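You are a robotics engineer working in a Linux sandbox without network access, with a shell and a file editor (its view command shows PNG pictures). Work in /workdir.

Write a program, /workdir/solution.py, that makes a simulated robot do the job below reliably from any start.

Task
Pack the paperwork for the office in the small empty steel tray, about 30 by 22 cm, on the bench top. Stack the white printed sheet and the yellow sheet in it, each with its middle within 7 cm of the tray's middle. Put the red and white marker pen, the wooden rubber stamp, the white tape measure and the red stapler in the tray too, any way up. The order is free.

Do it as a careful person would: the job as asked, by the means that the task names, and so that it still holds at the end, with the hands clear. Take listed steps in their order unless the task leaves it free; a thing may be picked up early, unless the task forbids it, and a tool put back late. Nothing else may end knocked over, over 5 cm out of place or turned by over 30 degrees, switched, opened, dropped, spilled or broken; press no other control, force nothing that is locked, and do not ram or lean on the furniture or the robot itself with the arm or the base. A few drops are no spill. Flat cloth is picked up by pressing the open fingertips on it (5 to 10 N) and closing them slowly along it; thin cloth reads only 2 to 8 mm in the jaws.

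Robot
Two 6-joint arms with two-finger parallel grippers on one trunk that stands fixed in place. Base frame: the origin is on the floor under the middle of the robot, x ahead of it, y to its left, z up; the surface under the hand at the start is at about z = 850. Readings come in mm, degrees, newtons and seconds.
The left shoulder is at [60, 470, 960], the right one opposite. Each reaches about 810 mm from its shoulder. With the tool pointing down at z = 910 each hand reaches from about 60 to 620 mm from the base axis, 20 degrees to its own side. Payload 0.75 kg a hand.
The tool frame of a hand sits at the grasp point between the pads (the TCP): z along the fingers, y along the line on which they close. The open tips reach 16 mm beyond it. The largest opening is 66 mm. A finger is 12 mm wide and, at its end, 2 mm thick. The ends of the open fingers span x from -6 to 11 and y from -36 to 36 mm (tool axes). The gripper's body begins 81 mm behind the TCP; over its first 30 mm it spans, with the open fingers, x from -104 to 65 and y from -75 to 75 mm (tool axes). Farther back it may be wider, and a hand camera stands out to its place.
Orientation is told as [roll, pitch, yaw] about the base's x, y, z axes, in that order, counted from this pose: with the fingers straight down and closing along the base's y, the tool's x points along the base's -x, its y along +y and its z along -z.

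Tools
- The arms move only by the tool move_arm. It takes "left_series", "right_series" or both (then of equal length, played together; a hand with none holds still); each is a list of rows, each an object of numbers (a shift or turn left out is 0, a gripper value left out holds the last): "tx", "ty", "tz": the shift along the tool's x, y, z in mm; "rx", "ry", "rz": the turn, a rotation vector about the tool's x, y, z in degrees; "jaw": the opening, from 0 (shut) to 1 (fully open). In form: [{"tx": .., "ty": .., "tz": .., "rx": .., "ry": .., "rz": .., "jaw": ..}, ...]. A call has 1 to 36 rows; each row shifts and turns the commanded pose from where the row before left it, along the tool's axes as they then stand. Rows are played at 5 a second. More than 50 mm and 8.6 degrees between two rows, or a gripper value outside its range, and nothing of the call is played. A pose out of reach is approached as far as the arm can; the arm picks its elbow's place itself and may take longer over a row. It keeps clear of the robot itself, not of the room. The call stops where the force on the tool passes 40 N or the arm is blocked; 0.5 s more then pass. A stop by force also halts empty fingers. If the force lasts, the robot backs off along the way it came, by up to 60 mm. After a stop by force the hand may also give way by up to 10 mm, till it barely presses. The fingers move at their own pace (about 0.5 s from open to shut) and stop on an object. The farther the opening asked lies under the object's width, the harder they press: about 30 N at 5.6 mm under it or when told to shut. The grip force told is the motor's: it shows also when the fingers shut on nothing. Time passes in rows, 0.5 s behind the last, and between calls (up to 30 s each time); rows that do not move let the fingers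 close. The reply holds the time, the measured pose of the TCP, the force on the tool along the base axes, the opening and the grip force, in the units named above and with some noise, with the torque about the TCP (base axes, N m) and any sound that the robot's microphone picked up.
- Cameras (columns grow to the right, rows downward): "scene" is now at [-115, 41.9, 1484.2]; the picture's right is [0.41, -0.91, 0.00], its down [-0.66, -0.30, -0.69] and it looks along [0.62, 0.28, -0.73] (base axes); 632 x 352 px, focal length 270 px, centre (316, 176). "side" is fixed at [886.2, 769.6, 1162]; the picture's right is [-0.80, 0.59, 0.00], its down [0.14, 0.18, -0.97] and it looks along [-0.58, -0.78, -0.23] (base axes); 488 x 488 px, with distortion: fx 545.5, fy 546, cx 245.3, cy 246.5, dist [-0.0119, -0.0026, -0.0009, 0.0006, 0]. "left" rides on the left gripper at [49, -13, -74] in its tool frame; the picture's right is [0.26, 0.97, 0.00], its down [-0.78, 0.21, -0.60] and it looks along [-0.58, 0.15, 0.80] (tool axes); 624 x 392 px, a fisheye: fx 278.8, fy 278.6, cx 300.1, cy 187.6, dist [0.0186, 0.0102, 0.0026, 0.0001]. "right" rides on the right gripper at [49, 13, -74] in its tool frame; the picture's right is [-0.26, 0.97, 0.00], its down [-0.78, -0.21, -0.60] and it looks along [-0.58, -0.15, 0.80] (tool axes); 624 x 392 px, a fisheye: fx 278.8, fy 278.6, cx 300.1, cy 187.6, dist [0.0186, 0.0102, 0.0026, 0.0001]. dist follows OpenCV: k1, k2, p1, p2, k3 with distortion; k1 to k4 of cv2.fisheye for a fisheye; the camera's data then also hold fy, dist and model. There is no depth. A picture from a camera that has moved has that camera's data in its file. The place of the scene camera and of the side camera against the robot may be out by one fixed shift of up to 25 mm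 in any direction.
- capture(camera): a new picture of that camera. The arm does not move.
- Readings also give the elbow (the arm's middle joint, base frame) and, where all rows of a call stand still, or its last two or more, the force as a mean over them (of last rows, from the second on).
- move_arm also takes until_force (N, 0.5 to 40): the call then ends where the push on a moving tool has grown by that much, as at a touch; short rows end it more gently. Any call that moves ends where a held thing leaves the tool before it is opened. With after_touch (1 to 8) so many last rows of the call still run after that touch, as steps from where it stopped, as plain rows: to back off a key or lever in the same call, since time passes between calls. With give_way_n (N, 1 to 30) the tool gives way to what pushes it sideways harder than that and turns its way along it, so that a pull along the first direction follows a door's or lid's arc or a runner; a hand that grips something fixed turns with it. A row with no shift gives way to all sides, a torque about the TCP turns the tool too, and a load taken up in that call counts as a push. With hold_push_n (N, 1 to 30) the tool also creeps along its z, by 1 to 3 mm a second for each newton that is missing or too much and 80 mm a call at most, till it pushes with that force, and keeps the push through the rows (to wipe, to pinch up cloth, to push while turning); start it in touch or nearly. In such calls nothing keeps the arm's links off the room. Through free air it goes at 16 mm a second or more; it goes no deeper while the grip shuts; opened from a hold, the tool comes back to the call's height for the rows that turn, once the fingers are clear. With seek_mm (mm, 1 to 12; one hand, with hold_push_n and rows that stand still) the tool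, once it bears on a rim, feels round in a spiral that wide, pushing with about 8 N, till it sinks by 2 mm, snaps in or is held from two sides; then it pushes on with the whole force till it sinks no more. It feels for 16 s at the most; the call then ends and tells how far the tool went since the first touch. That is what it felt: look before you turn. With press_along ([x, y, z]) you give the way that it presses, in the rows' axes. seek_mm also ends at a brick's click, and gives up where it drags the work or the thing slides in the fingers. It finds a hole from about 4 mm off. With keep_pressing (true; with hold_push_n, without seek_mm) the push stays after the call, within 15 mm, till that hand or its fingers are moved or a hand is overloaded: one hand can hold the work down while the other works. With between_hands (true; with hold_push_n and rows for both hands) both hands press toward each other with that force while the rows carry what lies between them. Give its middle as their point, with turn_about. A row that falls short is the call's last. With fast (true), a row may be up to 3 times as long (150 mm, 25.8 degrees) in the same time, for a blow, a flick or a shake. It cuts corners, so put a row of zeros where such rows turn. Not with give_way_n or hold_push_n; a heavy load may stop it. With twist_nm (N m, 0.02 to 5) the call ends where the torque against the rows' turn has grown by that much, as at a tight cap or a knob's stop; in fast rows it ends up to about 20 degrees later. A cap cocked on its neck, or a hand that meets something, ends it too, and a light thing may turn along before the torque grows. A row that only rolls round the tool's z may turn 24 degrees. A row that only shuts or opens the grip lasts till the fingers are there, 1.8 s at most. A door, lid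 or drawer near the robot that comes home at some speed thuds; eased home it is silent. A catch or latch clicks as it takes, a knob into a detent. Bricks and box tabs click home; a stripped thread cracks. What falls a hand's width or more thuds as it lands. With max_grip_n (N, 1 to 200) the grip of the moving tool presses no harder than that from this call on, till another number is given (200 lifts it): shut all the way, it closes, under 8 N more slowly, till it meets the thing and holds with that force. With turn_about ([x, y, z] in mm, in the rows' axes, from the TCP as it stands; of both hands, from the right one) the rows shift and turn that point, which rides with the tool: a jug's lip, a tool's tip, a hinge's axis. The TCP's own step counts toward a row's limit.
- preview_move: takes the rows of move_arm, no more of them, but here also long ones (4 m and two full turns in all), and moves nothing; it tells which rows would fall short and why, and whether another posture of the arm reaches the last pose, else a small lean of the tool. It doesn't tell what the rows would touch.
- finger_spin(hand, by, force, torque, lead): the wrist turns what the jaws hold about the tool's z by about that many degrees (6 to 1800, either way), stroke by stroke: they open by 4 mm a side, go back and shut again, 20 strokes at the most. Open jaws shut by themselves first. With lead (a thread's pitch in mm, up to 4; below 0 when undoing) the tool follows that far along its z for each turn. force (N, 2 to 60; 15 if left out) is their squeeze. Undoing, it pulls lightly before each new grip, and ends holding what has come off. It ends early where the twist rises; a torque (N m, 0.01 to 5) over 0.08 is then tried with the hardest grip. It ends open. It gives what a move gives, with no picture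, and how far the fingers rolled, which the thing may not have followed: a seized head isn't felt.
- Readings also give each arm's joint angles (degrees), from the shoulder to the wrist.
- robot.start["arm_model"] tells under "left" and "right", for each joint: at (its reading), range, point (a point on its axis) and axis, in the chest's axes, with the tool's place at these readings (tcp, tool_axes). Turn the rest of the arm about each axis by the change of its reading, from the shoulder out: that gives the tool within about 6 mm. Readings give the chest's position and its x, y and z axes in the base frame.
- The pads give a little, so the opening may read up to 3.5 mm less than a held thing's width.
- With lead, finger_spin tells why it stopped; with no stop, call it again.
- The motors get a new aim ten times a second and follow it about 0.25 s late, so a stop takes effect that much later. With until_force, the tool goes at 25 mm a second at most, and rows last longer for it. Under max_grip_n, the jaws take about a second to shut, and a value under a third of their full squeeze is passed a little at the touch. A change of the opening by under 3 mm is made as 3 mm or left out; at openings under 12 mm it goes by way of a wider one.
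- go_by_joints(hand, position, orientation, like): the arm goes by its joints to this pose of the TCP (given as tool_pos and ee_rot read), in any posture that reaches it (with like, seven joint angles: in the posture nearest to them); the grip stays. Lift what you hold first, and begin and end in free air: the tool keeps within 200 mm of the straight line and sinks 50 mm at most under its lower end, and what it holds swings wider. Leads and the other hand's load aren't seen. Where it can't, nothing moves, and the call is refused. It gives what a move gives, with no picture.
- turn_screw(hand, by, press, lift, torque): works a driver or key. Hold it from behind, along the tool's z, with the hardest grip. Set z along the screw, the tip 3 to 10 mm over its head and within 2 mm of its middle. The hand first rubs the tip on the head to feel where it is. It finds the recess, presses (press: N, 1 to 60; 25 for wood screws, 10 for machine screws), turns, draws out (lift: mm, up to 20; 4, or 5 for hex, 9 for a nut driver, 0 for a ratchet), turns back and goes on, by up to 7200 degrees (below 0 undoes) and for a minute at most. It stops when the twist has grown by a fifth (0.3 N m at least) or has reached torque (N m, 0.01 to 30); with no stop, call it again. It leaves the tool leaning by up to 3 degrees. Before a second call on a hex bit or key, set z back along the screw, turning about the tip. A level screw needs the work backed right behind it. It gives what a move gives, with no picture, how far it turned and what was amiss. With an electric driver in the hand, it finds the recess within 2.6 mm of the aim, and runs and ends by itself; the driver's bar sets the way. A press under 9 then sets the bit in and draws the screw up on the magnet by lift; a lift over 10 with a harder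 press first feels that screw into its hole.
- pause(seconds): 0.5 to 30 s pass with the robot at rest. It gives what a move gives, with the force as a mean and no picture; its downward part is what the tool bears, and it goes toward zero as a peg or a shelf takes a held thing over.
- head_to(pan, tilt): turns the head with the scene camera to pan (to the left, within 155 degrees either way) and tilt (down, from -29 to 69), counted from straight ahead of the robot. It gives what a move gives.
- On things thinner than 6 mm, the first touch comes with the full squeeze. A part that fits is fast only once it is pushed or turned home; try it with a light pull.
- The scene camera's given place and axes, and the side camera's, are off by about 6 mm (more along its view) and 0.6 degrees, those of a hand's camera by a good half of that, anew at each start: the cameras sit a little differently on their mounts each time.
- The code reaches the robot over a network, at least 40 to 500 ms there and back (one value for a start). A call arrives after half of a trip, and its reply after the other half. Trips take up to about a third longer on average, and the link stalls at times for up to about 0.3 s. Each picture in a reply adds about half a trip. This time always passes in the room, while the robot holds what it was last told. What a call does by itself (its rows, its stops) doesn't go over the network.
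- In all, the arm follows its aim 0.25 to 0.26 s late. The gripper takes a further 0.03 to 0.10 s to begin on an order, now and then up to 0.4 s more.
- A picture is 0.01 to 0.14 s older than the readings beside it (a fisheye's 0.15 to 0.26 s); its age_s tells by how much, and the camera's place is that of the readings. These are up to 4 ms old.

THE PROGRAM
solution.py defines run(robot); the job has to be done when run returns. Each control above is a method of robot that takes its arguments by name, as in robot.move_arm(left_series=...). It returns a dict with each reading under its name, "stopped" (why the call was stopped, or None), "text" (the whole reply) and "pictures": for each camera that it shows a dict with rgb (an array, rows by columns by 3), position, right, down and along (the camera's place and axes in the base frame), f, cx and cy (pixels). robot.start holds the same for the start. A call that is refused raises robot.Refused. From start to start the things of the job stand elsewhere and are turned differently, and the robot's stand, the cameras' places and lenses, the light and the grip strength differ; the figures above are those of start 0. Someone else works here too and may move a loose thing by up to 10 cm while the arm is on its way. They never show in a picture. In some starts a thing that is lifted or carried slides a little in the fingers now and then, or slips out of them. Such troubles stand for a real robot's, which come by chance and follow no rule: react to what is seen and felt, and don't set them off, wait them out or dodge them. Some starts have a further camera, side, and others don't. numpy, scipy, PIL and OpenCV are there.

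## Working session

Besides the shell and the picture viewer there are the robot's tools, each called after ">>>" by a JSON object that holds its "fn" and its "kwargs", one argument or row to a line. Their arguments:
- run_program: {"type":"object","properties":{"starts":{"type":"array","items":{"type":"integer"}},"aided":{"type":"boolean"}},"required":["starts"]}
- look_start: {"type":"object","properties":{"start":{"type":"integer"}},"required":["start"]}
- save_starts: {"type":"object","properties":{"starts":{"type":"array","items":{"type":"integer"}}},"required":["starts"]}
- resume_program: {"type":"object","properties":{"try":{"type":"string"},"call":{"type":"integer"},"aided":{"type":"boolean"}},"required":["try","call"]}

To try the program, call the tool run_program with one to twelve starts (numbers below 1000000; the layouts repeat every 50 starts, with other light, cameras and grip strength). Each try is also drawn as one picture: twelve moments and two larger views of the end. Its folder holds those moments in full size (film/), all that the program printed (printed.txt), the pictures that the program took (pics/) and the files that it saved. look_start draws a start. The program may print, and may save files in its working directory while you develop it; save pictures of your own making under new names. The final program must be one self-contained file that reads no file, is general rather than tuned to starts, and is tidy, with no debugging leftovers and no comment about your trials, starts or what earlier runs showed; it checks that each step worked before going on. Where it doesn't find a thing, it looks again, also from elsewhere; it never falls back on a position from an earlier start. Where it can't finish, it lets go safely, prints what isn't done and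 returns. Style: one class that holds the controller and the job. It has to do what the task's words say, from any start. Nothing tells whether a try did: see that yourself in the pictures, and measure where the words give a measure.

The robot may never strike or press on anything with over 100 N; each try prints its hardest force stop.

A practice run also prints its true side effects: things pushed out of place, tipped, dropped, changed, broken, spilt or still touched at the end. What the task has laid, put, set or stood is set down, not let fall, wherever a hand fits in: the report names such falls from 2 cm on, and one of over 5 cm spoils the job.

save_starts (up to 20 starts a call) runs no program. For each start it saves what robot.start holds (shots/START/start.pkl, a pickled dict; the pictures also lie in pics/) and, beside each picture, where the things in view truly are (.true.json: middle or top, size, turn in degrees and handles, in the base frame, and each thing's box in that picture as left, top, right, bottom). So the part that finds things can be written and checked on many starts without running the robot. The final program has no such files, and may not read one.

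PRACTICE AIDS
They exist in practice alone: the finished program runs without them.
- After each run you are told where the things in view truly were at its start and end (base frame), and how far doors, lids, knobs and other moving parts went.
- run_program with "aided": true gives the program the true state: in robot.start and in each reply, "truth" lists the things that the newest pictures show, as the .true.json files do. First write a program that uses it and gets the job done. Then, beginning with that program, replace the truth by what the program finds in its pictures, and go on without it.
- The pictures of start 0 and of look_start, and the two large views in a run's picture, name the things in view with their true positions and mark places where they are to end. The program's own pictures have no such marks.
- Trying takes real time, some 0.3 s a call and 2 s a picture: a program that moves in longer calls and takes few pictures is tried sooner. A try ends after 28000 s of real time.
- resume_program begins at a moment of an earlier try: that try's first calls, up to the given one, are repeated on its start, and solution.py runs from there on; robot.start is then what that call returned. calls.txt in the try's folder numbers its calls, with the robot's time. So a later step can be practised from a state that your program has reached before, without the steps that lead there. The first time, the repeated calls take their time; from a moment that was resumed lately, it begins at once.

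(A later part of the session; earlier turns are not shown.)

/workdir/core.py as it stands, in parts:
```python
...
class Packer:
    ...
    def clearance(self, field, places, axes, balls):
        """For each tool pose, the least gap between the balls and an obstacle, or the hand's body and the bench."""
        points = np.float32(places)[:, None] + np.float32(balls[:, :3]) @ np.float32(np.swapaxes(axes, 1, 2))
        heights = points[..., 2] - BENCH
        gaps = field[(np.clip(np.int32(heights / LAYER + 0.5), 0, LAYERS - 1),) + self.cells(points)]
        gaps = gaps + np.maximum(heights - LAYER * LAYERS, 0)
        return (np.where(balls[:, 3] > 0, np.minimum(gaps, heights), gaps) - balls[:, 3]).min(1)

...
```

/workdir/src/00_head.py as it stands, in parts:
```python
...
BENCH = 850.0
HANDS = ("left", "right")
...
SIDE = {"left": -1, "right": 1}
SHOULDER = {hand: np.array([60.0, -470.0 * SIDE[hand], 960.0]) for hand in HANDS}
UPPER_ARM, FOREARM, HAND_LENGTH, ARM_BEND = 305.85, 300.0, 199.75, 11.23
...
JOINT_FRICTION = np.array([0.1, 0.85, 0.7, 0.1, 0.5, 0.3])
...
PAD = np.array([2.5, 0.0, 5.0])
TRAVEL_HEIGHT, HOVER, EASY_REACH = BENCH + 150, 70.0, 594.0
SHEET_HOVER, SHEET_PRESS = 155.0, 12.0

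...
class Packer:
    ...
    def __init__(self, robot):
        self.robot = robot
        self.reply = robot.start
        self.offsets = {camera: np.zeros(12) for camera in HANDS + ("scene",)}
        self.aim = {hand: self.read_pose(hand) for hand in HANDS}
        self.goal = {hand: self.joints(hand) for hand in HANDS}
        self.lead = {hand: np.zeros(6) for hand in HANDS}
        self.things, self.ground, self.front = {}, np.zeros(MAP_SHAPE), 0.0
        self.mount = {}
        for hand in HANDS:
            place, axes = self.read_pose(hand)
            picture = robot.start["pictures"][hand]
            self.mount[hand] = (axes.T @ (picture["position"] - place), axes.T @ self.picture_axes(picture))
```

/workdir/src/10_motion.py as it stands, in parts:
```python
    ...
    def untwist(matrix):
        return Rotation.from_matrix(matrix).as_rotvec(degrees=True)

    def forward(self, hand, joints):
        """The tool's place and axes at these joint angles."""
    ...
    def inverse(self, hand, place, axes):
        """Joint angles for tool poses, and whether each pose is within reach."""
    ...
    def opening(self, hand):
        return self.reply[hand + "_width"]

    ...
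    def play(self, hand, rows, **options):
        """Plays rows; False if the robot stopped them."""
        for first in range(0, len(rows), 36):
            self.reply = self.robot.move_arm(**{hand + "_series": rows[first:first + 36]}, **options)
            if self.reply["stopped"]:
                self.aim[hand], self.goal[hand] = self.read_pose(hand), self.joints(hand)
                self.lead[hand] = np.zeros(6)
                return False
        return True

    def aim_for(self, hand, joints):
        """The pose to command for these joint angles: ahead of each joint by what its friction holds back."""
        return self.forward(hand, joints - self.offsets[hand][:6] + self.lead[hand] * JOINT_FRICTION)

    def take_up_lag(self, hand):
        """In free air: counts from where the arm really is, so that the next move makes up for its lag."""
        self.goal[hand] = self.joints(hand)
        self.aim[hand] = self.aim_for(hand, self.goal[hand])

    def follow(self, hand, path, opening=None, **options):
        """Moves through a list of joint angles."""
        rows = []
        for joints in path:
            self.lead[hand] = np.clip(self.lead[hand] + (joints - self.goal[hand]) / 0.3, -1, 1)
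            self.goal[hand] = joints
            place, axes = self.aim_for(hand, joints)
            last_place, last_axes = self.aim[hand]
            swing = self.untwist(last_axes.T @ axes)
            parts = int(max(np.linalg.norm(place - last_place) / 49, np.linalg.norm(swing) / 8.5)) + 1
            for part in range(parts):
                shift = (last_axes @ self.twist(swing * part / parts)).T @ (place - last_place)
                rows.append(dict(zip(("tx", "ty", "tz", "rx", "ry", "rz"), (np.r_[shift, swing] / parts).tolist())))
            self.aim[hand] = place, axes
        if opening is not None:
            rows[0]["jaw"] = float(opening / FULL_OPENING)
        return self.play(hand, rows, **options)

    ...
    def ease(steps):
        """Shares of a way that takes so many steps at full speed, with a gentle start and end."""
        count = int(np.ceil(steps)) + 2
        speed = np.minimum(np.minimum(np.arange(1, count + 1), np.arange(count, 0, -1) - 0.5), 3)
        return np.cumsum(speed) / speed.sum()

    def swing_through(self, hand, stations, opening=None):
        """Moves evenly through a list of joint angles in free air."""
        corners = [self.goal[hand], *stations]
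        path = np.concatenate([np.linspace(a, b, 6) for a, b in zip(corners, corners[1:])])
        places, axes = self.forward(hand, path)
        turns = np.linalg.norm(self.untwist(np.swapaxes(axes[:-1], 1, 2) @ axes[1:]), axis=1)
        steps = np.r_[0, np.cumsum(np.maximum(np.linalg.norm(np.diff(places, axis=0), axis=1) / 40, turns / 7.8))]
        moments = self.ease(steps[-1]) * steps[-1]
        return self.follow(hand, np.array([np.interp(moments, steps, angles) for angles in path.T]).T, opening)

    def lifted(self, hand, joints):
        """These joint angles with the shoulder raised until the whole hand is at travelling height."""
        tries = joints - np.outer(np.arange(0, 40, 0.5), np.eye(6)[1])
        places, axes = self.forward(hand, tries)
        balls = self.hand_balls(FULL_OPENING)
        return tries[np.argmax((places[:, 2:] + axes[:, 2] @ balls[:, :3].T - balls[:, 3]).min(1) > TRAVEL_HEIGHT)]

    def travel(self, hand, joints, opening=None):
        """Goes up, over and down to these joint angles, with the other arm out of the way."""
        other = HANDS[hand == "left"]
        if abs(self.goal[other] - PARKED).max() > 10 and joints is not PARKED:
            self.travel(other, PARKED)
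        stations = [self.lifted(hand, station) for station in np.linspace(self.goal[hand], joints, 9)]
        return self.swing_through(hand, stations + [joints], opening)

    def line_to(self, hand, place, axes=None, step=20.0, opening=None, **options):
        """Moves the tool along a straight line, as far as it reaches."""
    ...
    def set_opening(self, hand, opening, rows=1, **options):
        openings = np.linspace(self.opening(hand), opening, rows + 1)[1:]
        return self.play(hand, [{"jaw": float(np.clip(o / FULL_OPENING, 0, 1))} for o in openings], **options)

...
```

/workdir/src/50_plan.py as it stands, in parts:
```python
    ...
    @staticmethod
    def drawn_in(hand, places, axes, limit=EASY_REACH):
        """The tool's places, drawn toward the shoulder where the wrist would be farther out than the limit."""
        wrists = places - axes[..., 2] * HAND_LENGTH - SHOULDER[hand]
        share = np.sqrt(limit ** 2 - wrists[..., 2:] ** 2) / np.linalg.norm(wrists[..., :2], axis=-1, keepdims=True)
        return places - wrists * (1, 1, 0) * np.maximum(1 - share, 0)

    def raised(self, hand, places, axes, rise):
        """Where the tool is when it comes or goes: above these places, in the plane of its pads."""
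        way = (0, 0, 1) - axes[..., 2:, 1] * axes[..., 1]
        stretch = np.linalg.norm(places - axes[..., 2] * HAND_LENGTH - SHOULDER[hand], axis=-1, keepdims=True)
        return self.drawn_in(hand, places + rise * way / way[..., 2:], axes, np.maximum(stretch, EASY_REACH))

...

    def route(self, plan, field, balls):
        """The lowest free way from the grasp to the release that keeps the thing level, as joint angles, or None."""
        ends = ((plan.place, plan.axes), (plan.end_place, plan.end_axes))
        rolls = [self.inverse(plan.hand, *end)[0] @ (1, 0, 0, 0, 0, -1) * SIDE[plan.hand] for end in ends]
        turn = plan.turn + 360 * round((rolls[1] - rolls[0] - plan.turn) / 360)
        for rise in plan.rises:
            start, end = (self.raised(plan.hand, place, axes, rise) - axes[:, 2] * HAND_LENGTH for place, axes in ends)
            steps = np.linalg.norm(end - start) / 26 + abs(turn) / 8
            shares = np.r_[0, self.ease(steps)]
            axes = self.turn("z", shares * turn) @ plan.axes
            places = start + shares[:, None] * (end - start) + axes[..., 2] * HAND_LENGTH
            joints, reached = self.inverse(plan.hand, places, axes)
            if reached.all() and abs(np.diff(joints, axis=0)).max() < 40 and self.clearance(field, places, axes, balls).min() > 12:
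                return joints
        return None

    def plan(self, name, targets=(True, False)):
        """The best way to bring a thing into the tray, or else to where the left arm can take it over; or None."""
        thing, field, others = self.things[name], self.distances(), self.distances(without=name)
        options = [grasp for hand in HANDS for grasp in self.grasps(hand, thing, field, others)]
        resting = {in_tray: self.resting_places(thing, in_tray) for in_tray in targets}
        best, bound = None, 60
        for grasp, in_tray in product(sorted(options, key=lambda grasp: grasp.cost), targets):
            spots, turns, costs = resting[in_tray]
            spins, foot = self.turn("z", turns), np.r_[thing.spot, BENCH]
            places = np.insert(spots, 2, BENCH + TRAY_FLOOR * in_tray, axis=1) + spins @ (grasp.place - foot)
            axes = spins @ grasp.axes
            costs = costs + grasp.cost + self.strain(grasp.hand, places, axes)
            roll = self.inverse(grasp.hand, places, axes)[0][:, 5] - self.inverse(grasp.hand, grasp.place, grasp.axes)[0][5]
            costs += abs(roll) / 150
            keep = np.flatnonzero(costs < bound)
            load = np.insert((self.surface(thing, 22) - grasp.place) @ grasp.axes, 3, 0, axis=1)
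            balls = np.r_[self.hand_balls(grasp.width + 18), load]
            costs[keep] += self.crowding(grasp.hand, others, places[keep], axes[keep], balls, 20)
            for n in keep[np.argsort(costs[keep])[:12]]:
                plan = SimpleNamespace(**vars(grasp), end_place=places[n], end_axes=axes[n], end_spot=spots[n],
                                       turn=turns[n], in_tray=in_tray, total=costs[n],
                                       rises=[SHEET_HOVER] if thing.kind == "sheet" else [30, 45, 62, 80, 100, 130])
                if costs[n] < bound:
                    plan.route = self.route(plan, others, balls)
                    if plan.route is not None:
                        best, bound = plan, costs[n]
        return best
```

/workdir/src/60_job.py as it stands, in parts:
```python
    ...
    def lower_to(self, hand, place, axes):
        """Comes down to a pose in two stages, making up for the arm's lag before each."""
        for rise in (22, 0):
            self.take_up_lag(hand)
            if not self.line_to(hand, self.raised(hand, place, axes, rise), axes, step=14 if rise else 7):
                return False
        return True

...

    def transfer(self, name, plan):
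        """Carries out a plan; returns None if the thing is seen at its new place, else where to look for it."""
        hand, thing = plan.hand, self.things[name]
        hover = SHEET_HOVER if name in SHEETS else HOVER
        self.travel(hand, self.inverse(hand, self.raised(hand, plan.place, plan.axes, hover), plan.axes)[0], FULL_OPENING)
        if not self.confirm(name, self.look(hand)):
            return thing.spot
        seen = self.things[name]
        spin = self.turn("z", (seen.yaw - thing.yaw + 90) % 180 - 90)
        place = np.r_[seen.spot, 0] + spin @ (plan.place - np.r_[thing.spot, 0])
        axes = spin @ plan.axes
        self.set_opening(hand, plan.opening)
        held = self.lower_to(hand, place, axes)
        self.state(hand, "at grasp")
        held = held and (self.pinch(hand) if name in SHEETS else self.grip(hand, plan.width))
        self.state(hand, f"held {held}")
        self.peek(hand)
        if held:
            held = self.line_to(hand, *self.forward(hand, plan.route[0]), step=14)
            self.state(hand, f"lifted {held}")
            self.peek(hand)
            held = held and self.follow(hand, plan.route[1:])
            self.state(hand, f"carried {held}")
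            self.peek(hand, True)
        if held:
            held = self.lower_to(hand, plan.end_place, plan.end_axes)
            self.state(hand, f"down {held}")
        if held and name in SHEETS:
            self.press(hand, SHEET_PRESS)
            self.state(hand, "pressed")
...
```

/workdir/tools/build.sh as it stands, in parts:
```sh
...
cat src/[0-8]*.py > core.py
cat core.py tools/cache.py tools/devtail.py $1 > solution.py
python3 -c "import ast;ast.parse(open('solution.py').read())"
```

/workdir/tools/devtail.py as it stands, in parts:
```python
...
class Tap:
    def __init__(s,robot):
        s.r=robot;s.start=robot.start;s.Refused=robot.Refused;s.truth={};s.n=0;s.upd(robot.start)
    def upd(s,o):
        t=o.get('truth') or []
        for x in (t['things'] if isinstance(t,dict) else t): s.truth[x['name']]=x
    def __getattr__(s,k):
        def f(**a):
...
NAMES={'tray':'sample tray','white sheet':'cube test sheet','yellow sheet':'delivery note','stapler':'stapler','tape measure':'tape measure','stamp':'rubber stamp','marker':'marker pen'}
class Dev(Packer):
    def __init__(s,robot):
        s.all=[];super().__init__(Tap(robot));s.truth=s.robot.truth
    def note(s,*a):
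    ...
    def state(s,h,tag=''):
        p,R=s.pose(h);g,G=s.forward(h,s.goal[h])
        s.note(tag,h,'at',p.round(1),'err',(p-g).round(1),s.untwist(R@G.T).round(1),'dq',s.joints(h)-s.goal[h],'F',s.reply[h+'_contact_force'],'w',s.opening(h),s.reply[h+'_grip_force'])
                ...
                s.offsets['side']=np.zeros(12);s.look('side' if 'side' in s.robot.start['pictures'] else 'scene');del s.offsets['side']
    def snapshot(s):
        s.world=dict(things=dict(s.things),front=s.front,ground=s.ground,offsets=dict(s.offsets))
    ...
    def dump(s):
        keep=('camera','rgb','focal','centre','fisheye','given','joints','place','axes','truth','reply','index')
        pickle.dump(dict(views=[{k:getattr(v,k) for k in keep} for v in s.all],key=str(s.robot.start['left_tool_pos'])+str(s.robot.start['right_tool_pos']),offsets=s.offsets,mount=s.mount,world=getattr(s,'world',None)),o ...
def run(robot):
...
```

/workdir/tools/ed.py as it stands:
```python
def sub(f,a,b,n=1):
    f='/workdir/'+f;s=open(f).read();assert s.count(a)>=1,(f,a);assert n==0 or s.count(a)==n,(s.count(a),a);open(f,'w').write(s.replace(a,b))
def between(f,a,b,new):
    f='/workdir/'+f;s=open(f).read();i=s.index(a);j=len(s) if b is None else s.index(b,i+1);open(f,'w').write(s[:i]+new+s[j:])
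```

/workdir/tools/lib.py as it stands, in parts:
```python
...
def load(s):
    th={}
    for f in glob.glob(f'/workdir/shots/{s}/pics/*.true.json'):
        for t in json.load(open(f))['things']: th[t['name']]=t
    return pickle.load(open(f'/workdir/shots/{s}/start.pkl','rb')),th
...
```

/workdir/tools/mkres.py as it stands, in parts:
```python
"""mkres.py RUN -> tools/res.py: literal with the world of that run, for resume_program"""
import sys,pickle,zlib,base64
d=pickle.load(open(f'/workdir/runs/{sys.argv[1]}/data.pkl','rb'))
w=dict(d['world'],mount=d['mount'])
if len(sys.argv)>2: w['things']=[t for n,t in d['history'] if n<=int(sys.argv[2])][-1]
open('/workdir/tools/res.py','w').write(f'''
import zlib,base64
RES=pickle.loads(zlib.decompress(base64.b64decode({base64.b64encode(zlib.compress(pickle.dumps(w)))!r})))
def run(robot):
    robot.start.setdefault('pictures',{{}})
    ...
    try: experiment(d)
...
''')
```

```bash
cd /workdir
cat > /tmp/ed1.py <<'E'
import sys; sys.path.insert(0,'/workdir/tools')
from ed import *
sub('src/00_head.py','''        self.lead = {hand: np.zeros(6) for hand in HANDS}
''','''        self.lead, self.trim = ({hand: np.zeros(6) for hand in HANDS} for _ in range(2))
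''')
sub('src/00_head.py','''TRAVEL_HEIGHT, HOVER, EASY_REACH = BENCH + 150, 70.0, 594.0
''','''TRAVEL_HEIGHT, HOVER, CARRY_GAP = BENCH + 150, 70.0, 18.0
EASY_REACH, FULL_REACH = 566.0, 594.0  # from shoulder to wrist
''')
sub('src/10_motion.py','''                self.lead[hand] = np.zeros(6)
''','''                self.lead[hand], self.trim[hand] = np.zeros((2, 6))
''')
between('src/10_motion.py','    def aim_for','    def follow','''    def take_up_lag(self, hand):
        """In free air: counts from where the arm really is, so that the next move makes up for its lag."""
        self.trim[hand] += self.goal[hand] - self.joints(hand)
        self.goal[hand] = self.joints(hand)

''')
sub('src/10_motion.py','''        """Moves through a list of joint angles."""
        rows = []''','''        """Moves through a list of joint angles, aiming ahead of each joint by what its friction holds back."""
        rows = []''')
sub('src/10_motion.py','''            place, axes = self.aim_for(hand, joints)
''','''            ahead = self.lead[hand] * JOINT_FRICTION + self.trim[hand]
            place, axes = self.forward(hand, joints - self.offsets[hand][:6] + ahead)
''')
between('src/10_motion.py','    def swing_through','    def lifted','''    def even_path(self, hand, stations):
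        """A path through a list of joint angles along which the tool moves at an even pace."""
        corners = [self.goal[hand], *stations]
        path = np.concatenate([np.linspace(a, b, 6) for a, b in zip(corners, corners[1:])])
        places, axes = self.forward(hand, path)
        turns = np.linalg.norm(self.untwist(np.swapaxes(axes[:-1], 1, 2) @ axes[1:]), axis=1)
        steps = np.r_[0, np.cumsum(np.maximum(np.linalg.norm(np.diff(places, axis=0), axis=1) / 40, turns / 7.8))]
        moments = self.ease(steps[-1]) * steps[-1]
        return np.array([np.interp(moments, steps, angles) for angles in path.T]).T

    def rise_to(self, hand, joints):
        """Rises to these joint angles, pulling harder while the shoulder lags; False if it cannot lift its load."""
        for _ in range(3):
            if not self.follow(hand, self.even_path(hand, [joints])):
                break
            self.take_up_lag(hand)
            if self.goal[hand][1] < joints[1] + 0.5:
                return True
            if self.trim[hand][1] < -4:
                break
        self.trim[hand] = np.zeros(6)
        self.follow(hand, [self.joints(hand)])
        return False

    def hop(self, hand, joints):
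        """Goes to these joint angles by turns up and down.

        Where shoulder and elbow of a stretched arm turn opposite ways, their friction reads as a large force.
        """
        for station in np.linspace(self.goal[hand], joints, int(abs(joints - self.goal[hand])[2] / 10) + 2)[1:]:
            top = station.copy()
            top[1:3] = np.minimum(self.goal[hand], station)[1:3] - 1
            if not (self.rise_to(hand, top) and self.follow(hand, self.even_path(hand, [station]))):
                return False
        return True

    def pass_along(self, hand, path, opening=None):
        """Follows a path through free air, hopping on where the force limit stops it."""
        for _ in range(4):
            if self.follow(hand, path, opening):
                return True
            path = path[min(abs(path - self.goal[hand]).sum(1).argmin() + 4, len(path) - 1):]
            if "force" not in self.reply["stopped"] or not self.hop(hand, path[0]):
                break
        return False

''')
sub('src/10_motion.py','''        stations = [self.lifted(hand, station) for station in np.linspace(self.goal[hand], joints, 9)]
        return self.swing_through(hand, stations + [joints], opening)
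''','''        self.trim[hand] = np.zeros(6)
        if self.goal[hand][2] < min(40, joints[2]):
            self.hop(hand, self.goal[hand] + (48 - self.goal[hand][2]) * np.array([0, -0.8, 1, 0, -0.2, 0]))
        stations = [self.lifted(hand, station) for station in np.linspace(self.goal[hand], joints, 9)]
        return self.pass_along(hand, self.even_path(hand, stations + [joints]), opening)
''')
sub('src/50_plan.py','def drawn_in(hand, places, axes, limit=EASY_REACH)','def drawn_in(hand, places, axes, limit)')
sub('src/50_plan.py','np.maximum(stretch, EASY_REACH))','np.maximum(stretch + rise / 150, FULL_REACH))')
between('src/50_plan.py','    def route','    def plan','''    def route(self, plan):
        """The lowest free way from the grasp to the release that keeps the thing level, as joint angles, or None."""
        hand, ends = plan.hand, ((plan.place, plan.axes), (plan.end_place, plan.end_axes))
        rolls = [self.inverse(hand, *end)[0] @ (1, 0, 0, 0, 0, -1) * SIDE[hand] for end in ends]
        turn = plan.turn + 360 * round((rolls[1] - rolls[0] - plan.turn) / 360)
        for rise in plan.rises:
            start, end = (self.drawn_in(hand, self.raised(hand, place, axes, rise), axes, limit) - axes[:, 2] * HAND_LENGTH
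                          for (place, axes), limit in zip(ends, (EASY_REACH, UPPER_ARM + FOREARM)))
            shares = np.r_[0, self.ease(np.linalg.norm(end - start) / 26 + abs(turn) / 8)]
            axes = self.turn("z", shares * turn) @ plan.axes
            places = start + shares[:, None] * (end - start) + axes[..., 2] * HAND_LENGTH
            joints, reached = self.inverse(hand, places, axes)
            if (reached.all() and abs(np.diff(joints, axis=0)).max() < 40
                    and self.clearance(plan.field, places, axes, plan.balls).min() > CARRY_GAP):
                return joints
        return None

''')
sub('src/50_plan.py','''in_tray=in_tray, total=costs[n],
                                       rises=[SHEET_HOVER] if thing.kind == "sheet" else [30, 45, 62, 80, 100, 130])''','''in_tray=in_tray, total=costs[n], field=others, balls=balls,
                                       rises=[SHEET_HOVER] if thing.kind == "sheet" else [30, 48, 66, 84, 102, 130])''')
sub('src/50_plan.py','self.route(plan, others, balls)','self.route(plan)')
sub('src/60_job.py','''    def transfer(''','''    def haul(self, plan):
        """Slides the held thing a little toward the shoulder, by the freest way."""
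        inward = (SHOULDER[plan.hand] - plan.place) * (1, 1, 0)
        angles = np.arange(-45, 46, 15)
        steps = 22 * self.turn("z", angles) @ inward / np.linalg.norm(inward) / np.cos(np.radians(angles))[:, None]
        gaps = np.min([self.clearance(plan.field, plan.place + n * steps, plan.axes[None], plan.balls) for n in (1, 2)], 0)
        self.line_to(plan.hand, plan.place, plan.axes, step=7)
        plan.place = plan.place + steps[np.argmax(np.minimum(gaps, 30) - abs(angles) / 8)]
        self.line_to(plan.hand, plan.place, plan.axes, step=4)
        self.state(plan.hand, f"hauled {gaps}")

    def holds(self, plan):
        if plan.width < 10:
            return 0.5 < self.opening(plan.hand) < 8
        return 0.6 * plan.width < self.opening(plan.hand) < plan.width + 15

    def lift(self, plan):
        """Lifts the held thing to the start of its route; if it is too far out for that, draws it nearer first."""
        for _ in range(4):
            self.line_to(plan.hand, self.raised(plan.hand, plan.place, plan.axes, 0.8 * plan.rises[0]), step=14)
            self.state(plan.hand, "off")
            if self.holds(plan) and self.hop(plan.hand, plan.route[0]):
                return True
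            if not self.holds(plan):
                break
            self.haul(plan)
            route = self.route(plan)
            plan.route = plan.route if route is None else route
        return False

    def transfer(''')
sub('src/60_job.py','''        place = np.r_[seen.spot, 0] + spin @ (plan.place - np.r_[thing.spot, 0])
        axes = spin @ plan.axes
        self.set_opening(hand, plan.opening)
        held = self.lower_to(hand, place, axes)''','''        plan.place = np.r_[seen.spot, 0] + spin @ (plan.place - np.r_[thing.spot, 0])
        plan.axes = spin @ plan.axes
        self.set_opening(hand, plan.opening)
        held = self.lower_to(hand, plan.place, plan.axes)''')
sub('src/60_job.py','''self.line_to(hand, *self.forward(hand, plan.route[0]), step=14)''','''self.lift(plan)''')
sub('src/60_job.py','''self.follow(hand, plan.route[1:])''','''self.pass_along(hand, plan.route[1:])''')
sub('tools/devtail.py','''s.truth[x['name']]=x
''','''
            b=s.truth.get(x['name']);s.truth[x['name']]=x
            if b and 'centre' in x and x['name'] not in('stapler arm',s.busy) and not x['name'].startswith('goal') and np.linalg.norm(np.subtract(x['centre'],b['centre']))>7:
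                open('log.txt','a').write(f"   >> call {s.n} MOVED {x['name']} {b['centre']} -> {x['centre']} yaw {b.get('yaw')} -> {x.get('yaw')} tilt {x.get('tilt')}\\n")
''')
sub('tools/devtail.py','s.truth={};s.n=0;','s.truth={};s.n=0;s.busy=None;')
sub('tools/devtail.py','''    def snapshot(s):''','''    def transfer(s,name,plan):
        s.history.append((s.robot.n,dict(s.things)))
        try: return super().transfer(name,plan)
        finally: s.robot.busy=None
    def lift(s,plan):
        s.robot.busy=NAMES[plan.name];return super().lift(plan)
    def plan(s,name,*a,**k):
        p=super().plan(name,*a,**k)
        if p: p.name=name
        return p
    def snapshot(s):''')
sub('tools/devtail.py','s.all=[];super','s.all=[];s.history=[];super')
sub('tools/devtail.py',"mount=s.mount,world","mount=s.mount,history=s.history,world")
E
python3 /tmp/ed1.py && tools/build.sh tools/job.py
```

```text
(no output)
```

>>> {"fn": "run_program", "kwargs": {
  "starts": [1,4,5,9],
  "aided": true
}}

```text
start 1: the program ran to its end; ended at 365 s after 217 calls; force stops 2, the hardest at 40 N; side effects: none; picture: runs/010_start1/film.png
truly, at the start (base frame, mm): cube test sheet middle [360.0, -40.0, 850.0], its own corners [[443.0, 58.0, 850.0], [295.0, 71.0, 850.0], [277.0, -138.0, 850.0], [425.0, -151.0, 850.0]], 100% lying open; sample tray middle [390.0, 200.0, 872.0], turned 0.0 degrees; delivery note middle [360.0, 440.0, 850.0], its own corners [[421.0, 553.0, 850.0], [274.0, 535.0, 850.0], [299.0, 327.0, 850.0], [446.0, 345.0, 850.0]], 100% lying open; marker pen middle [416.0, -230.0, 859.0], turned -136.0 degrees; rubber stamp middle [287.0, -229.0, 889.0], turned 79.0 degrees; stapler middle [607.0, -15.0, 866.0], turned -90.0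 degrees; tape measure middle [552.0, 370.0, 883.0], turned 42.0 degrees; stapler arm middle [607.0, -17.0, 891.0], turned to -0.0 degrees (shut 0.0, open 9.0)
truly, at the end (base frame, mm): cube test sheet middle [344.0, 206.0, 856.0], its own corners [[245.0, 282.0, 865.0], [243.0, 134.0, 872.0], [448.0, 132.0, 859.0], [446.0, 280.0, 854.0]], 100% lying open; sample tray middle [390.0, 200.0, 872.0], turned 0.0 degrees; delivery note middle [347.0, 201.0, 858.0], its own corners [[440.0, 128.0, 858.0], [439.0, 276.0, 857.0], [252.0, 272.0, 863.0], [258.0, 124.0, 860.0]], 91% lying open; marker pen middle [286.0, 172.0, 863.0], turned -91.0 degrees; rubber stamp middle [327.0, 148.0, 895.0], turned 88.0 degrees; stapler middle [378.0, 221.0, 871.0], turned -94.0 degrees; tape measure middle [478.0, 253.0, 888.0], turned 29.0 degrees; probe thermometer middle [290.0, -620.0, 860.0], turned -90.0 degrees; cover meter middle [400.0, -681.0, 893.0], turned -90.0 degrees; mould of fresh concrete middle [590.0, -500.0, 906.0], turned -90.0 degrees; mould of fresh concrete middle [590.0, -670.0, 906.0], turned -90.0 degrees; stapler arm middle [378.0, 220.0, 896.0], turned to -0.0 degrees (shut 0.0, open 9.0); rebound hammer middle [650.0, 470.0, 877.0], turned -90.0 degrees; duster middle [365.0, 865.0, 863.0], its own corners [[427.0, 937.0, 852.0], [438.0, 862.0, 856.0], [282.0, 823.0, 851.0], [316.0, 918.0, 851.0]], 36% lying open; concrete cube middle [350.0, -850.0, 900.0], turned -90.0 degrees; bench scale tare button middle [694.0, -360.0, 914.0], slid to -0.0 (shut 0.0, open 2.0)
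truly, parts that move: stapler arm turns from 0 (shut) to 9 (open) degrees: -0 at the start, -0 to -0 on the way, -0 at the end; rebound hammer plunger slides from 0 (shut) to 60 (open) mm: -0 at the start, -0 to -0 on the way, -0 at the end; bench scale tare button slides from 0 (shut) to 2 (open) mm: -0 at the start, -0 to -0 on the way, -0 at the end; ultrasonic pulse tester sliding probe slides from 0 (shut) to 46 (open) mm: 0 at the start, 0 to 0 on the way, 0 at the end; ultrasonic pulse tester power switch turns from 0 (shut) to 60 (open) degrees: 0 at the start, 0 to 0 on the way, 0 at the end; ultrasonic pulse tester pulse button slides from 0 (shut) to 4 (open) mm: -0 at the start, -0 to -0 on the way, -0 at the end; cube height gauge jaw slides from 0 (shut) to 80 (open) mm: 0.3 at the start, 0.3 to 0.3 on the way, 0.3 at the end; tag printer print button slides from 0 (shut) to 4 (open) mm: -0 at the start, -0 to -0 on the way, -0 at the end

start 4: the program ran to its end; ended at 416 s after 224 calls; force stops 1, the hardest at 40 N; side effects: none; picture: runs/010_start4/film.png
truly, at the start (base frame, mm): cube test sheet middle [360.0, -140.0, 850.0], its own corners [[443.0, -42.0, 850.0], [295.0, -29.0, 850.0], [277.0, -238.0, 850.0], [425.0, -251.0, 850.0]], 100% lying open; sample tray middle [390.0, 100.0, 872.0], turned 0.0 degrees; delivery note middle [360.0, 340.0, 850.0], its own corners [[421.0, 453.0, 850.0], [274.0, 435.0, 850.0], [299.0, 227.0, 850.0], [446.0, 245.0, 850.0]], 100% lying open; marker pen middle [434.0, -409.0, 859.0], turned 70.0 degrees; rubber stamp middle [301.0, -287.0, 889.0], turned 130.0 degrees; stapler middle [591.0, -146.0, 866.0], turned 116.0 degrees; tape measure middle [581.0, 188.0,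 883.0], turned -95.0 degrees; stapler arm middle [590.0, -145.0, 891.0], turned to -0.0 degrees (shut 0.0, open 9.0); rebound hammer plunger middle [650.0, 218.0, 875.0], slid to -0.0 (shut 0.0, open 60.0); mould oil pot middle [680.0, 80.0, 872.0], turned -90.0 degrees
truly, at the end (base frame, mm): cube test sheet middle [401.0, 115.0, 856.0], its own corners [[498.0, 30.0, 854.0], [510.0, 178.0, 854.0], [309.0, 201.0, 854.0], [288.0, 54.0, 854.0]], 100% lying open; sample tray middle [390.0, 100.0, 872.0], turned 0.0 degrees; delivery note middle [417.0, 133.0, 861.0], its own corners [[532.0, 82.0, 854.0], [500.0, 207.0, 894.0], [313.0, 194.0, 855.0], [325.0, 46.0, 855.0]], 94% lying open; marker pen middle [279.0, 63.0, 864.0], turned 117.0 degrees; rubber stamp middle [293.0, 172.0, 893.0], turned 152.0 degrees; stapler middle [421.0, 58.0, 871.0], turned 164.0 degrees; tape measure middle [491.0, 131.0, 888.0], turned -92.0 degrees; probe thermometer middle [290.0, -720.0, 860.0], turned -90.0 degrees; mould of fresh concrete middle [590.0, -600.0, 906.0], turned -90.0 degrees; duster middle [365.0, 765.0, 863.0], its own corners [[426.0, 837.0, 852.0], [437.0, 762.0, 856.0], [282.0, 723.0, 851.0], [316.0, 818.0, 851.0]], 36% lying open; cover meter middle [400.0, -781.0, 893.0], turned -90.0 degrees; bench scale tare button middle [694.0, -460.0, 914.0], slid to -0.0 (shut 0.0, open 2.0); rebound hammer middle [650.0, 370.0, 877.0], turned -90.0 degrees; mould of fresh concrete middle [590.0, -770.0, 906.0], turned -90.0 degrees
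truly, parts that move: stapler arm turns from 0 (shut) to 9 (open) degrees: -0 at the start, -0 to -0 on the way, -0 at the end; rebound hammer plunger slides from 0 (shut) to 60 (open) mm: -0 at the start, -0 to -0 on the way, -0 at the end; bench scale tare button slides from 0 (shut) to 2 (open) mm: -0 at the start, -0 to -0 on the way, -0 at the end; ultrasonic pulse tester sliding probe slides from 0 (shut) to 46 (open) mm: 0 at the start, 0 to 0 on the way, 0 at the end; ultrasonic pulse tester power switch turns from 0 (shut) to 60 (open) degrees: 0 at the start, 0 to 0 on the way, 0 at the end; ultrasonic pulse tester pulse button slides from 0 (shut) to 4 (open) mm: -0 at the start, -0 to -0 on the way, -0 at the end; cube height gauge jaw slides from 0 (shut) to 80 (open) mm: 0.3 at the start, 0.3 to 0.3 on the way, 0.3 at the end; tag printer lid turns from 0 (shut) to 85 (open) degrees: -0 at the start, -0 to -0 on the way, -0 at the end

start 5: the program ran to its end; ended at 503 s after 238 calls; force stops 2, the hardest at 40 N; side effects: none; picture: runs/010_start5/film.png
truly, at the start (base frame, mm): cube test sheet middle [410.0, -90.0, 850.0], its own corners [[493.0, 8.0, 850.0], [345.0, 21.0, 850.0], [327.0, -188.0, 850.0], [475.0, -201.0, 850.0]], 100% lying open; sample tray middle [440.0, 150.0, 872.0], turned 0.0 degrees; delivery note middle [410.0, 390.0, 850.0], its own corners [[471.0, 503.0, 850.0], [324.0, 485.0, 850.0], [349.0, 277.0, 850.0], [496.0, 295.0, 850.0]], 100% lying open; marker pen middle [581.0, -308.0, 859.0], turned 13.0 degrees; rubber stamp middle [338.0, -262.0, 889.0], turned -70.0 degrees; stapler middle [678.0, -137.0, 866.0], turned -172.0 degrees; tape measure middle [749.0, 217.0, 883.0],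 turned 28.0 degrees; stapler arm middle [677.0, -137.0, 891.0], turned to -0.0 degrees (shut 0.0, open 9.0)
truly, at the end (base frame, mm): cube test sheet middle [469.0, 163.0, 858.0], its own corners [[575.0, 94.0, 868.0], [568.0, 242.0, 874.0], [362.0, 233.0, 854.0], [369.0, 85.0, 854.0]], 100% lying open; sample tray middle [440.0, 150.0, 872.0], turned 0.0 degrees; delivery note middle [447.0, 159.0, 858.0], its own corners [[549.0, 93.0, 871.0], [538.0, 240.0, 868.0], [345.0, 226.0, 855.0], [356.0, 79.0, 854.0]], 95% lying open; marker pen middle [372.0, 114.0, 864.0], turned 47.0 degrees; rubber stamp middle [340.0, 162.0, 893.0], turned -52.0 degrees; stapler middle [450.0, 132.0, 872.0], turned -136.0 degrees; tape measure middle [408.0, 203.0, 889.0], turned 13.0 degrees; probe thermometer middle [340.0, -670.0, 860.0], turned -90.0 degrees; cover meter middle [450.0, -731.0, 893.0], turned -90.0 degrees; mould of fresh concrete middle [640.0, -550.0, 906.0], turned -90.0 degrees; mould of fresh concrete middle [640.0, -720.0, 906.0], turned -90.0 degrees; duster middle [415.0, 815.0, 863.0], its own corners [[476.0, 887.0, 852.0], [487.0, 812.0, 856.0], [332.0, 773.0, 851.0], [366.0, 868.0, 851.0]], 36% lying open; concrete cube middle [400.0, -900.0, 900.0], turned -90.0 degrees; rebound hammer middle [700.0, 420.0, 877.0], turned -90.0 degrees; bench scale tare button middle [744.0, -410.0, 914.0], slid to -0.0 (shut 0.0, open 2.0); stapler arm middle [448.0, 130.0, 897.0], turned to -0.0 degrees (shut 0.0, open 9.0)
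truly, parts that move: stapler arm turns from 0 (shut) to 9 (open) degrees: -0 at the start, -0 to -0 on the way, -0 at the end; bench scale tare button slides from 0 (shut) to 2 (open) mm: -0 at the start, -0 to -0 on the way, -0 at the end; rebound hammer plunger slides from 0 (shut) to 60 (open) mm: -0 at the start, -0 to -0 on the way, -0 at the end; ultrasonic pulse tester sliding probe slides from 0 (shut) to 46 (open) mm: 0 at the start, 0 to 0 on the way, 0 at the end; ultrasonic pulse tester power switch turns from 0 (shut) to 60 (open) degrees: 0 at the start, 0 to 0 on the way, 0 at the end; ultrasonic pulse tester pulse button slides from 0 (shut) to 4 (open) mm: -0 at the start, -0 to -0 on the way, -0 at the end; cube height gauge jaw slides from 0 (shut) to 80 (open) mm: 0.3 at the start, 0.3 to 0.3 on the way, 0.3 at the end; tag printer print button slides from 0 (shut) to 4 (open) mm: -0 at the start, -0 to -0 on the way, -0 at the end

start 9: the program ran to its end; ended at 545 s after 251 calls; force stops 1, the hardest at 40 N; side effects: none; picture: runs/010_start9/film.png
truly, at the start (base frame, mm): cube test sheet middle [360.0, -90.0, 850.0], its own corners [[443.0, 8.0, 850.0], [295.0, 21.0, 850.0], [277.0, -188.0, 850.0], [425.0, -201.0, 850.0]], 100% lying open; sample tray middle [390.0, 150.0, 872.0], turned 0.0 degrees; delivery note middle [360.0, 390.0, 850.0], its own corners [[421.0, 503.0, 850.0], [274.0, 485.0, 850.0], [299.0, 277.0, 850.0], [446.0, 295.0, 850.0]], 100% lying open; marker pen middle [568.0, -239.0, 859.0], turned -52.0 degrees; rubber stamp middle [287.0, -353.0, 889.0], turned 35.0 degrees; stapler middle [623.0, -49.0, 866.0], turned -30.0 degrees; tape measure middle [597.0, 231.0, 883.0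], turned -36.0 degrees; rebound hammer plunger middle [650.0, 268.0, 875.0], slid to -0.0 (shut 0.0, open 60.0); stapler arm middle [624.0, -50.0, 891.0], turned to -0.0 degrees (shut 0.0, open 9.0); mould oil pot middle [680.0, 130.0, 872.0], turned -90.0 degrees
truly, at the end (base frame, mm): cube test sheet middle [397.0, 159.0, 855.0], its own corners [[301.0, 243.0, 854.0], [286.0, 96.0, 854.0], [493.0, 74.0, 855.0], [509.0, 221.0, 854.0]], 100% lying open; sample tray middle [390.0, 150.0, 872.0], turned 0.0 degrees; delivery note middle [392.0, 151.0, 856.0], its own corners [[488.0, 73.0, 856.0], [499.0, 220.0, 855.0], [288.0, 226.0, 854.0], [291.0, 78.0, 854.0]], 100% lying open; marker pen middle [319.0, 105.0, 863.0], turned 44.0 degrees; rubber stamp middle [366.0, 91.0, 895.0], turned 69.0 degrees; stapler middle [390.0, 204.0, 871.0], turned 16.0 degrees; tape measure middle [473.0, 136.0, 888.0], turned -46.0 degrees; probe thermometer middle [290.0, -670.0, 860.0], turned -90.0 degrees; mould of fresh concrete middle [590.0, -550.0, 906.0], turned -90.0 degrees; cover meter middle [400.0, -731.0, 893.0], turned -90.0 degrees; stapler arm middle [391.0, 205.0, 896.0], turned to -0.0 degrees (shut 0.0, open 9.0); mould of fresh concrete middle [590.0, -720.0, 906.0], turned -90.0 degrees; duster middle [365.0, 815.0, 863.0], its own corners [[426.0, 887.0, 852.0], [437.0, 812.0, 856.0], [282.0, 773.0, 851.0], [316.0, 868.0, 851.0]], 36% lying open; rebound hammer middle [650.0, 420.0, 877.0], turned -90.0 degrees; bench scale tare button middle [694.0, -410.0, 914.0], slid to -0.0 (shut 0.0, open 2.0); concrete cube middle [350.0, -900.0, 900.0], turned -90.0 degrees
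truly, parts that move: rebound hammer plunger slides from 0 (shut) to 60 (open) mm: -0 at the start, -0 to -0 on the way, -0 at the end; stapler arm turns from 0 (shut) to 9 (open) degrees: -0 at the start, -0 to -0 on the way, -0 at the end; bench scale tare button slides from 0 (shut) to 2 (open) mm: -0 at the start, -0 to -0 on the way, -0 at the end; ultrasonic pulse tester sliding probe slides from 0 (shut) to 46 (open) mm: 0 at the start, 0 to 0 on the way, 0 at the end; ultrasonic pulse tester power switch turns from 0 (shut) to 60 (open) degrees: 0 at the start, 0 to 0 on the way, 0 at the end; ultrasonic pulse tester pulse button slides from 0 (shut) to 4 (open) mm: -0 at the start, -0 to -0 on the way, -0 at the end; cube height gauge jaw slides from 0 (shut) to 80 (open) mm: 0.3 at the start, 0.3 to 0.3 on the way, 0.3 at the end; tag printer lid turns from 0 (shut) to 85 (open) degrees: -0 at the start, -0 to -0 on the way, -0 at the end
```

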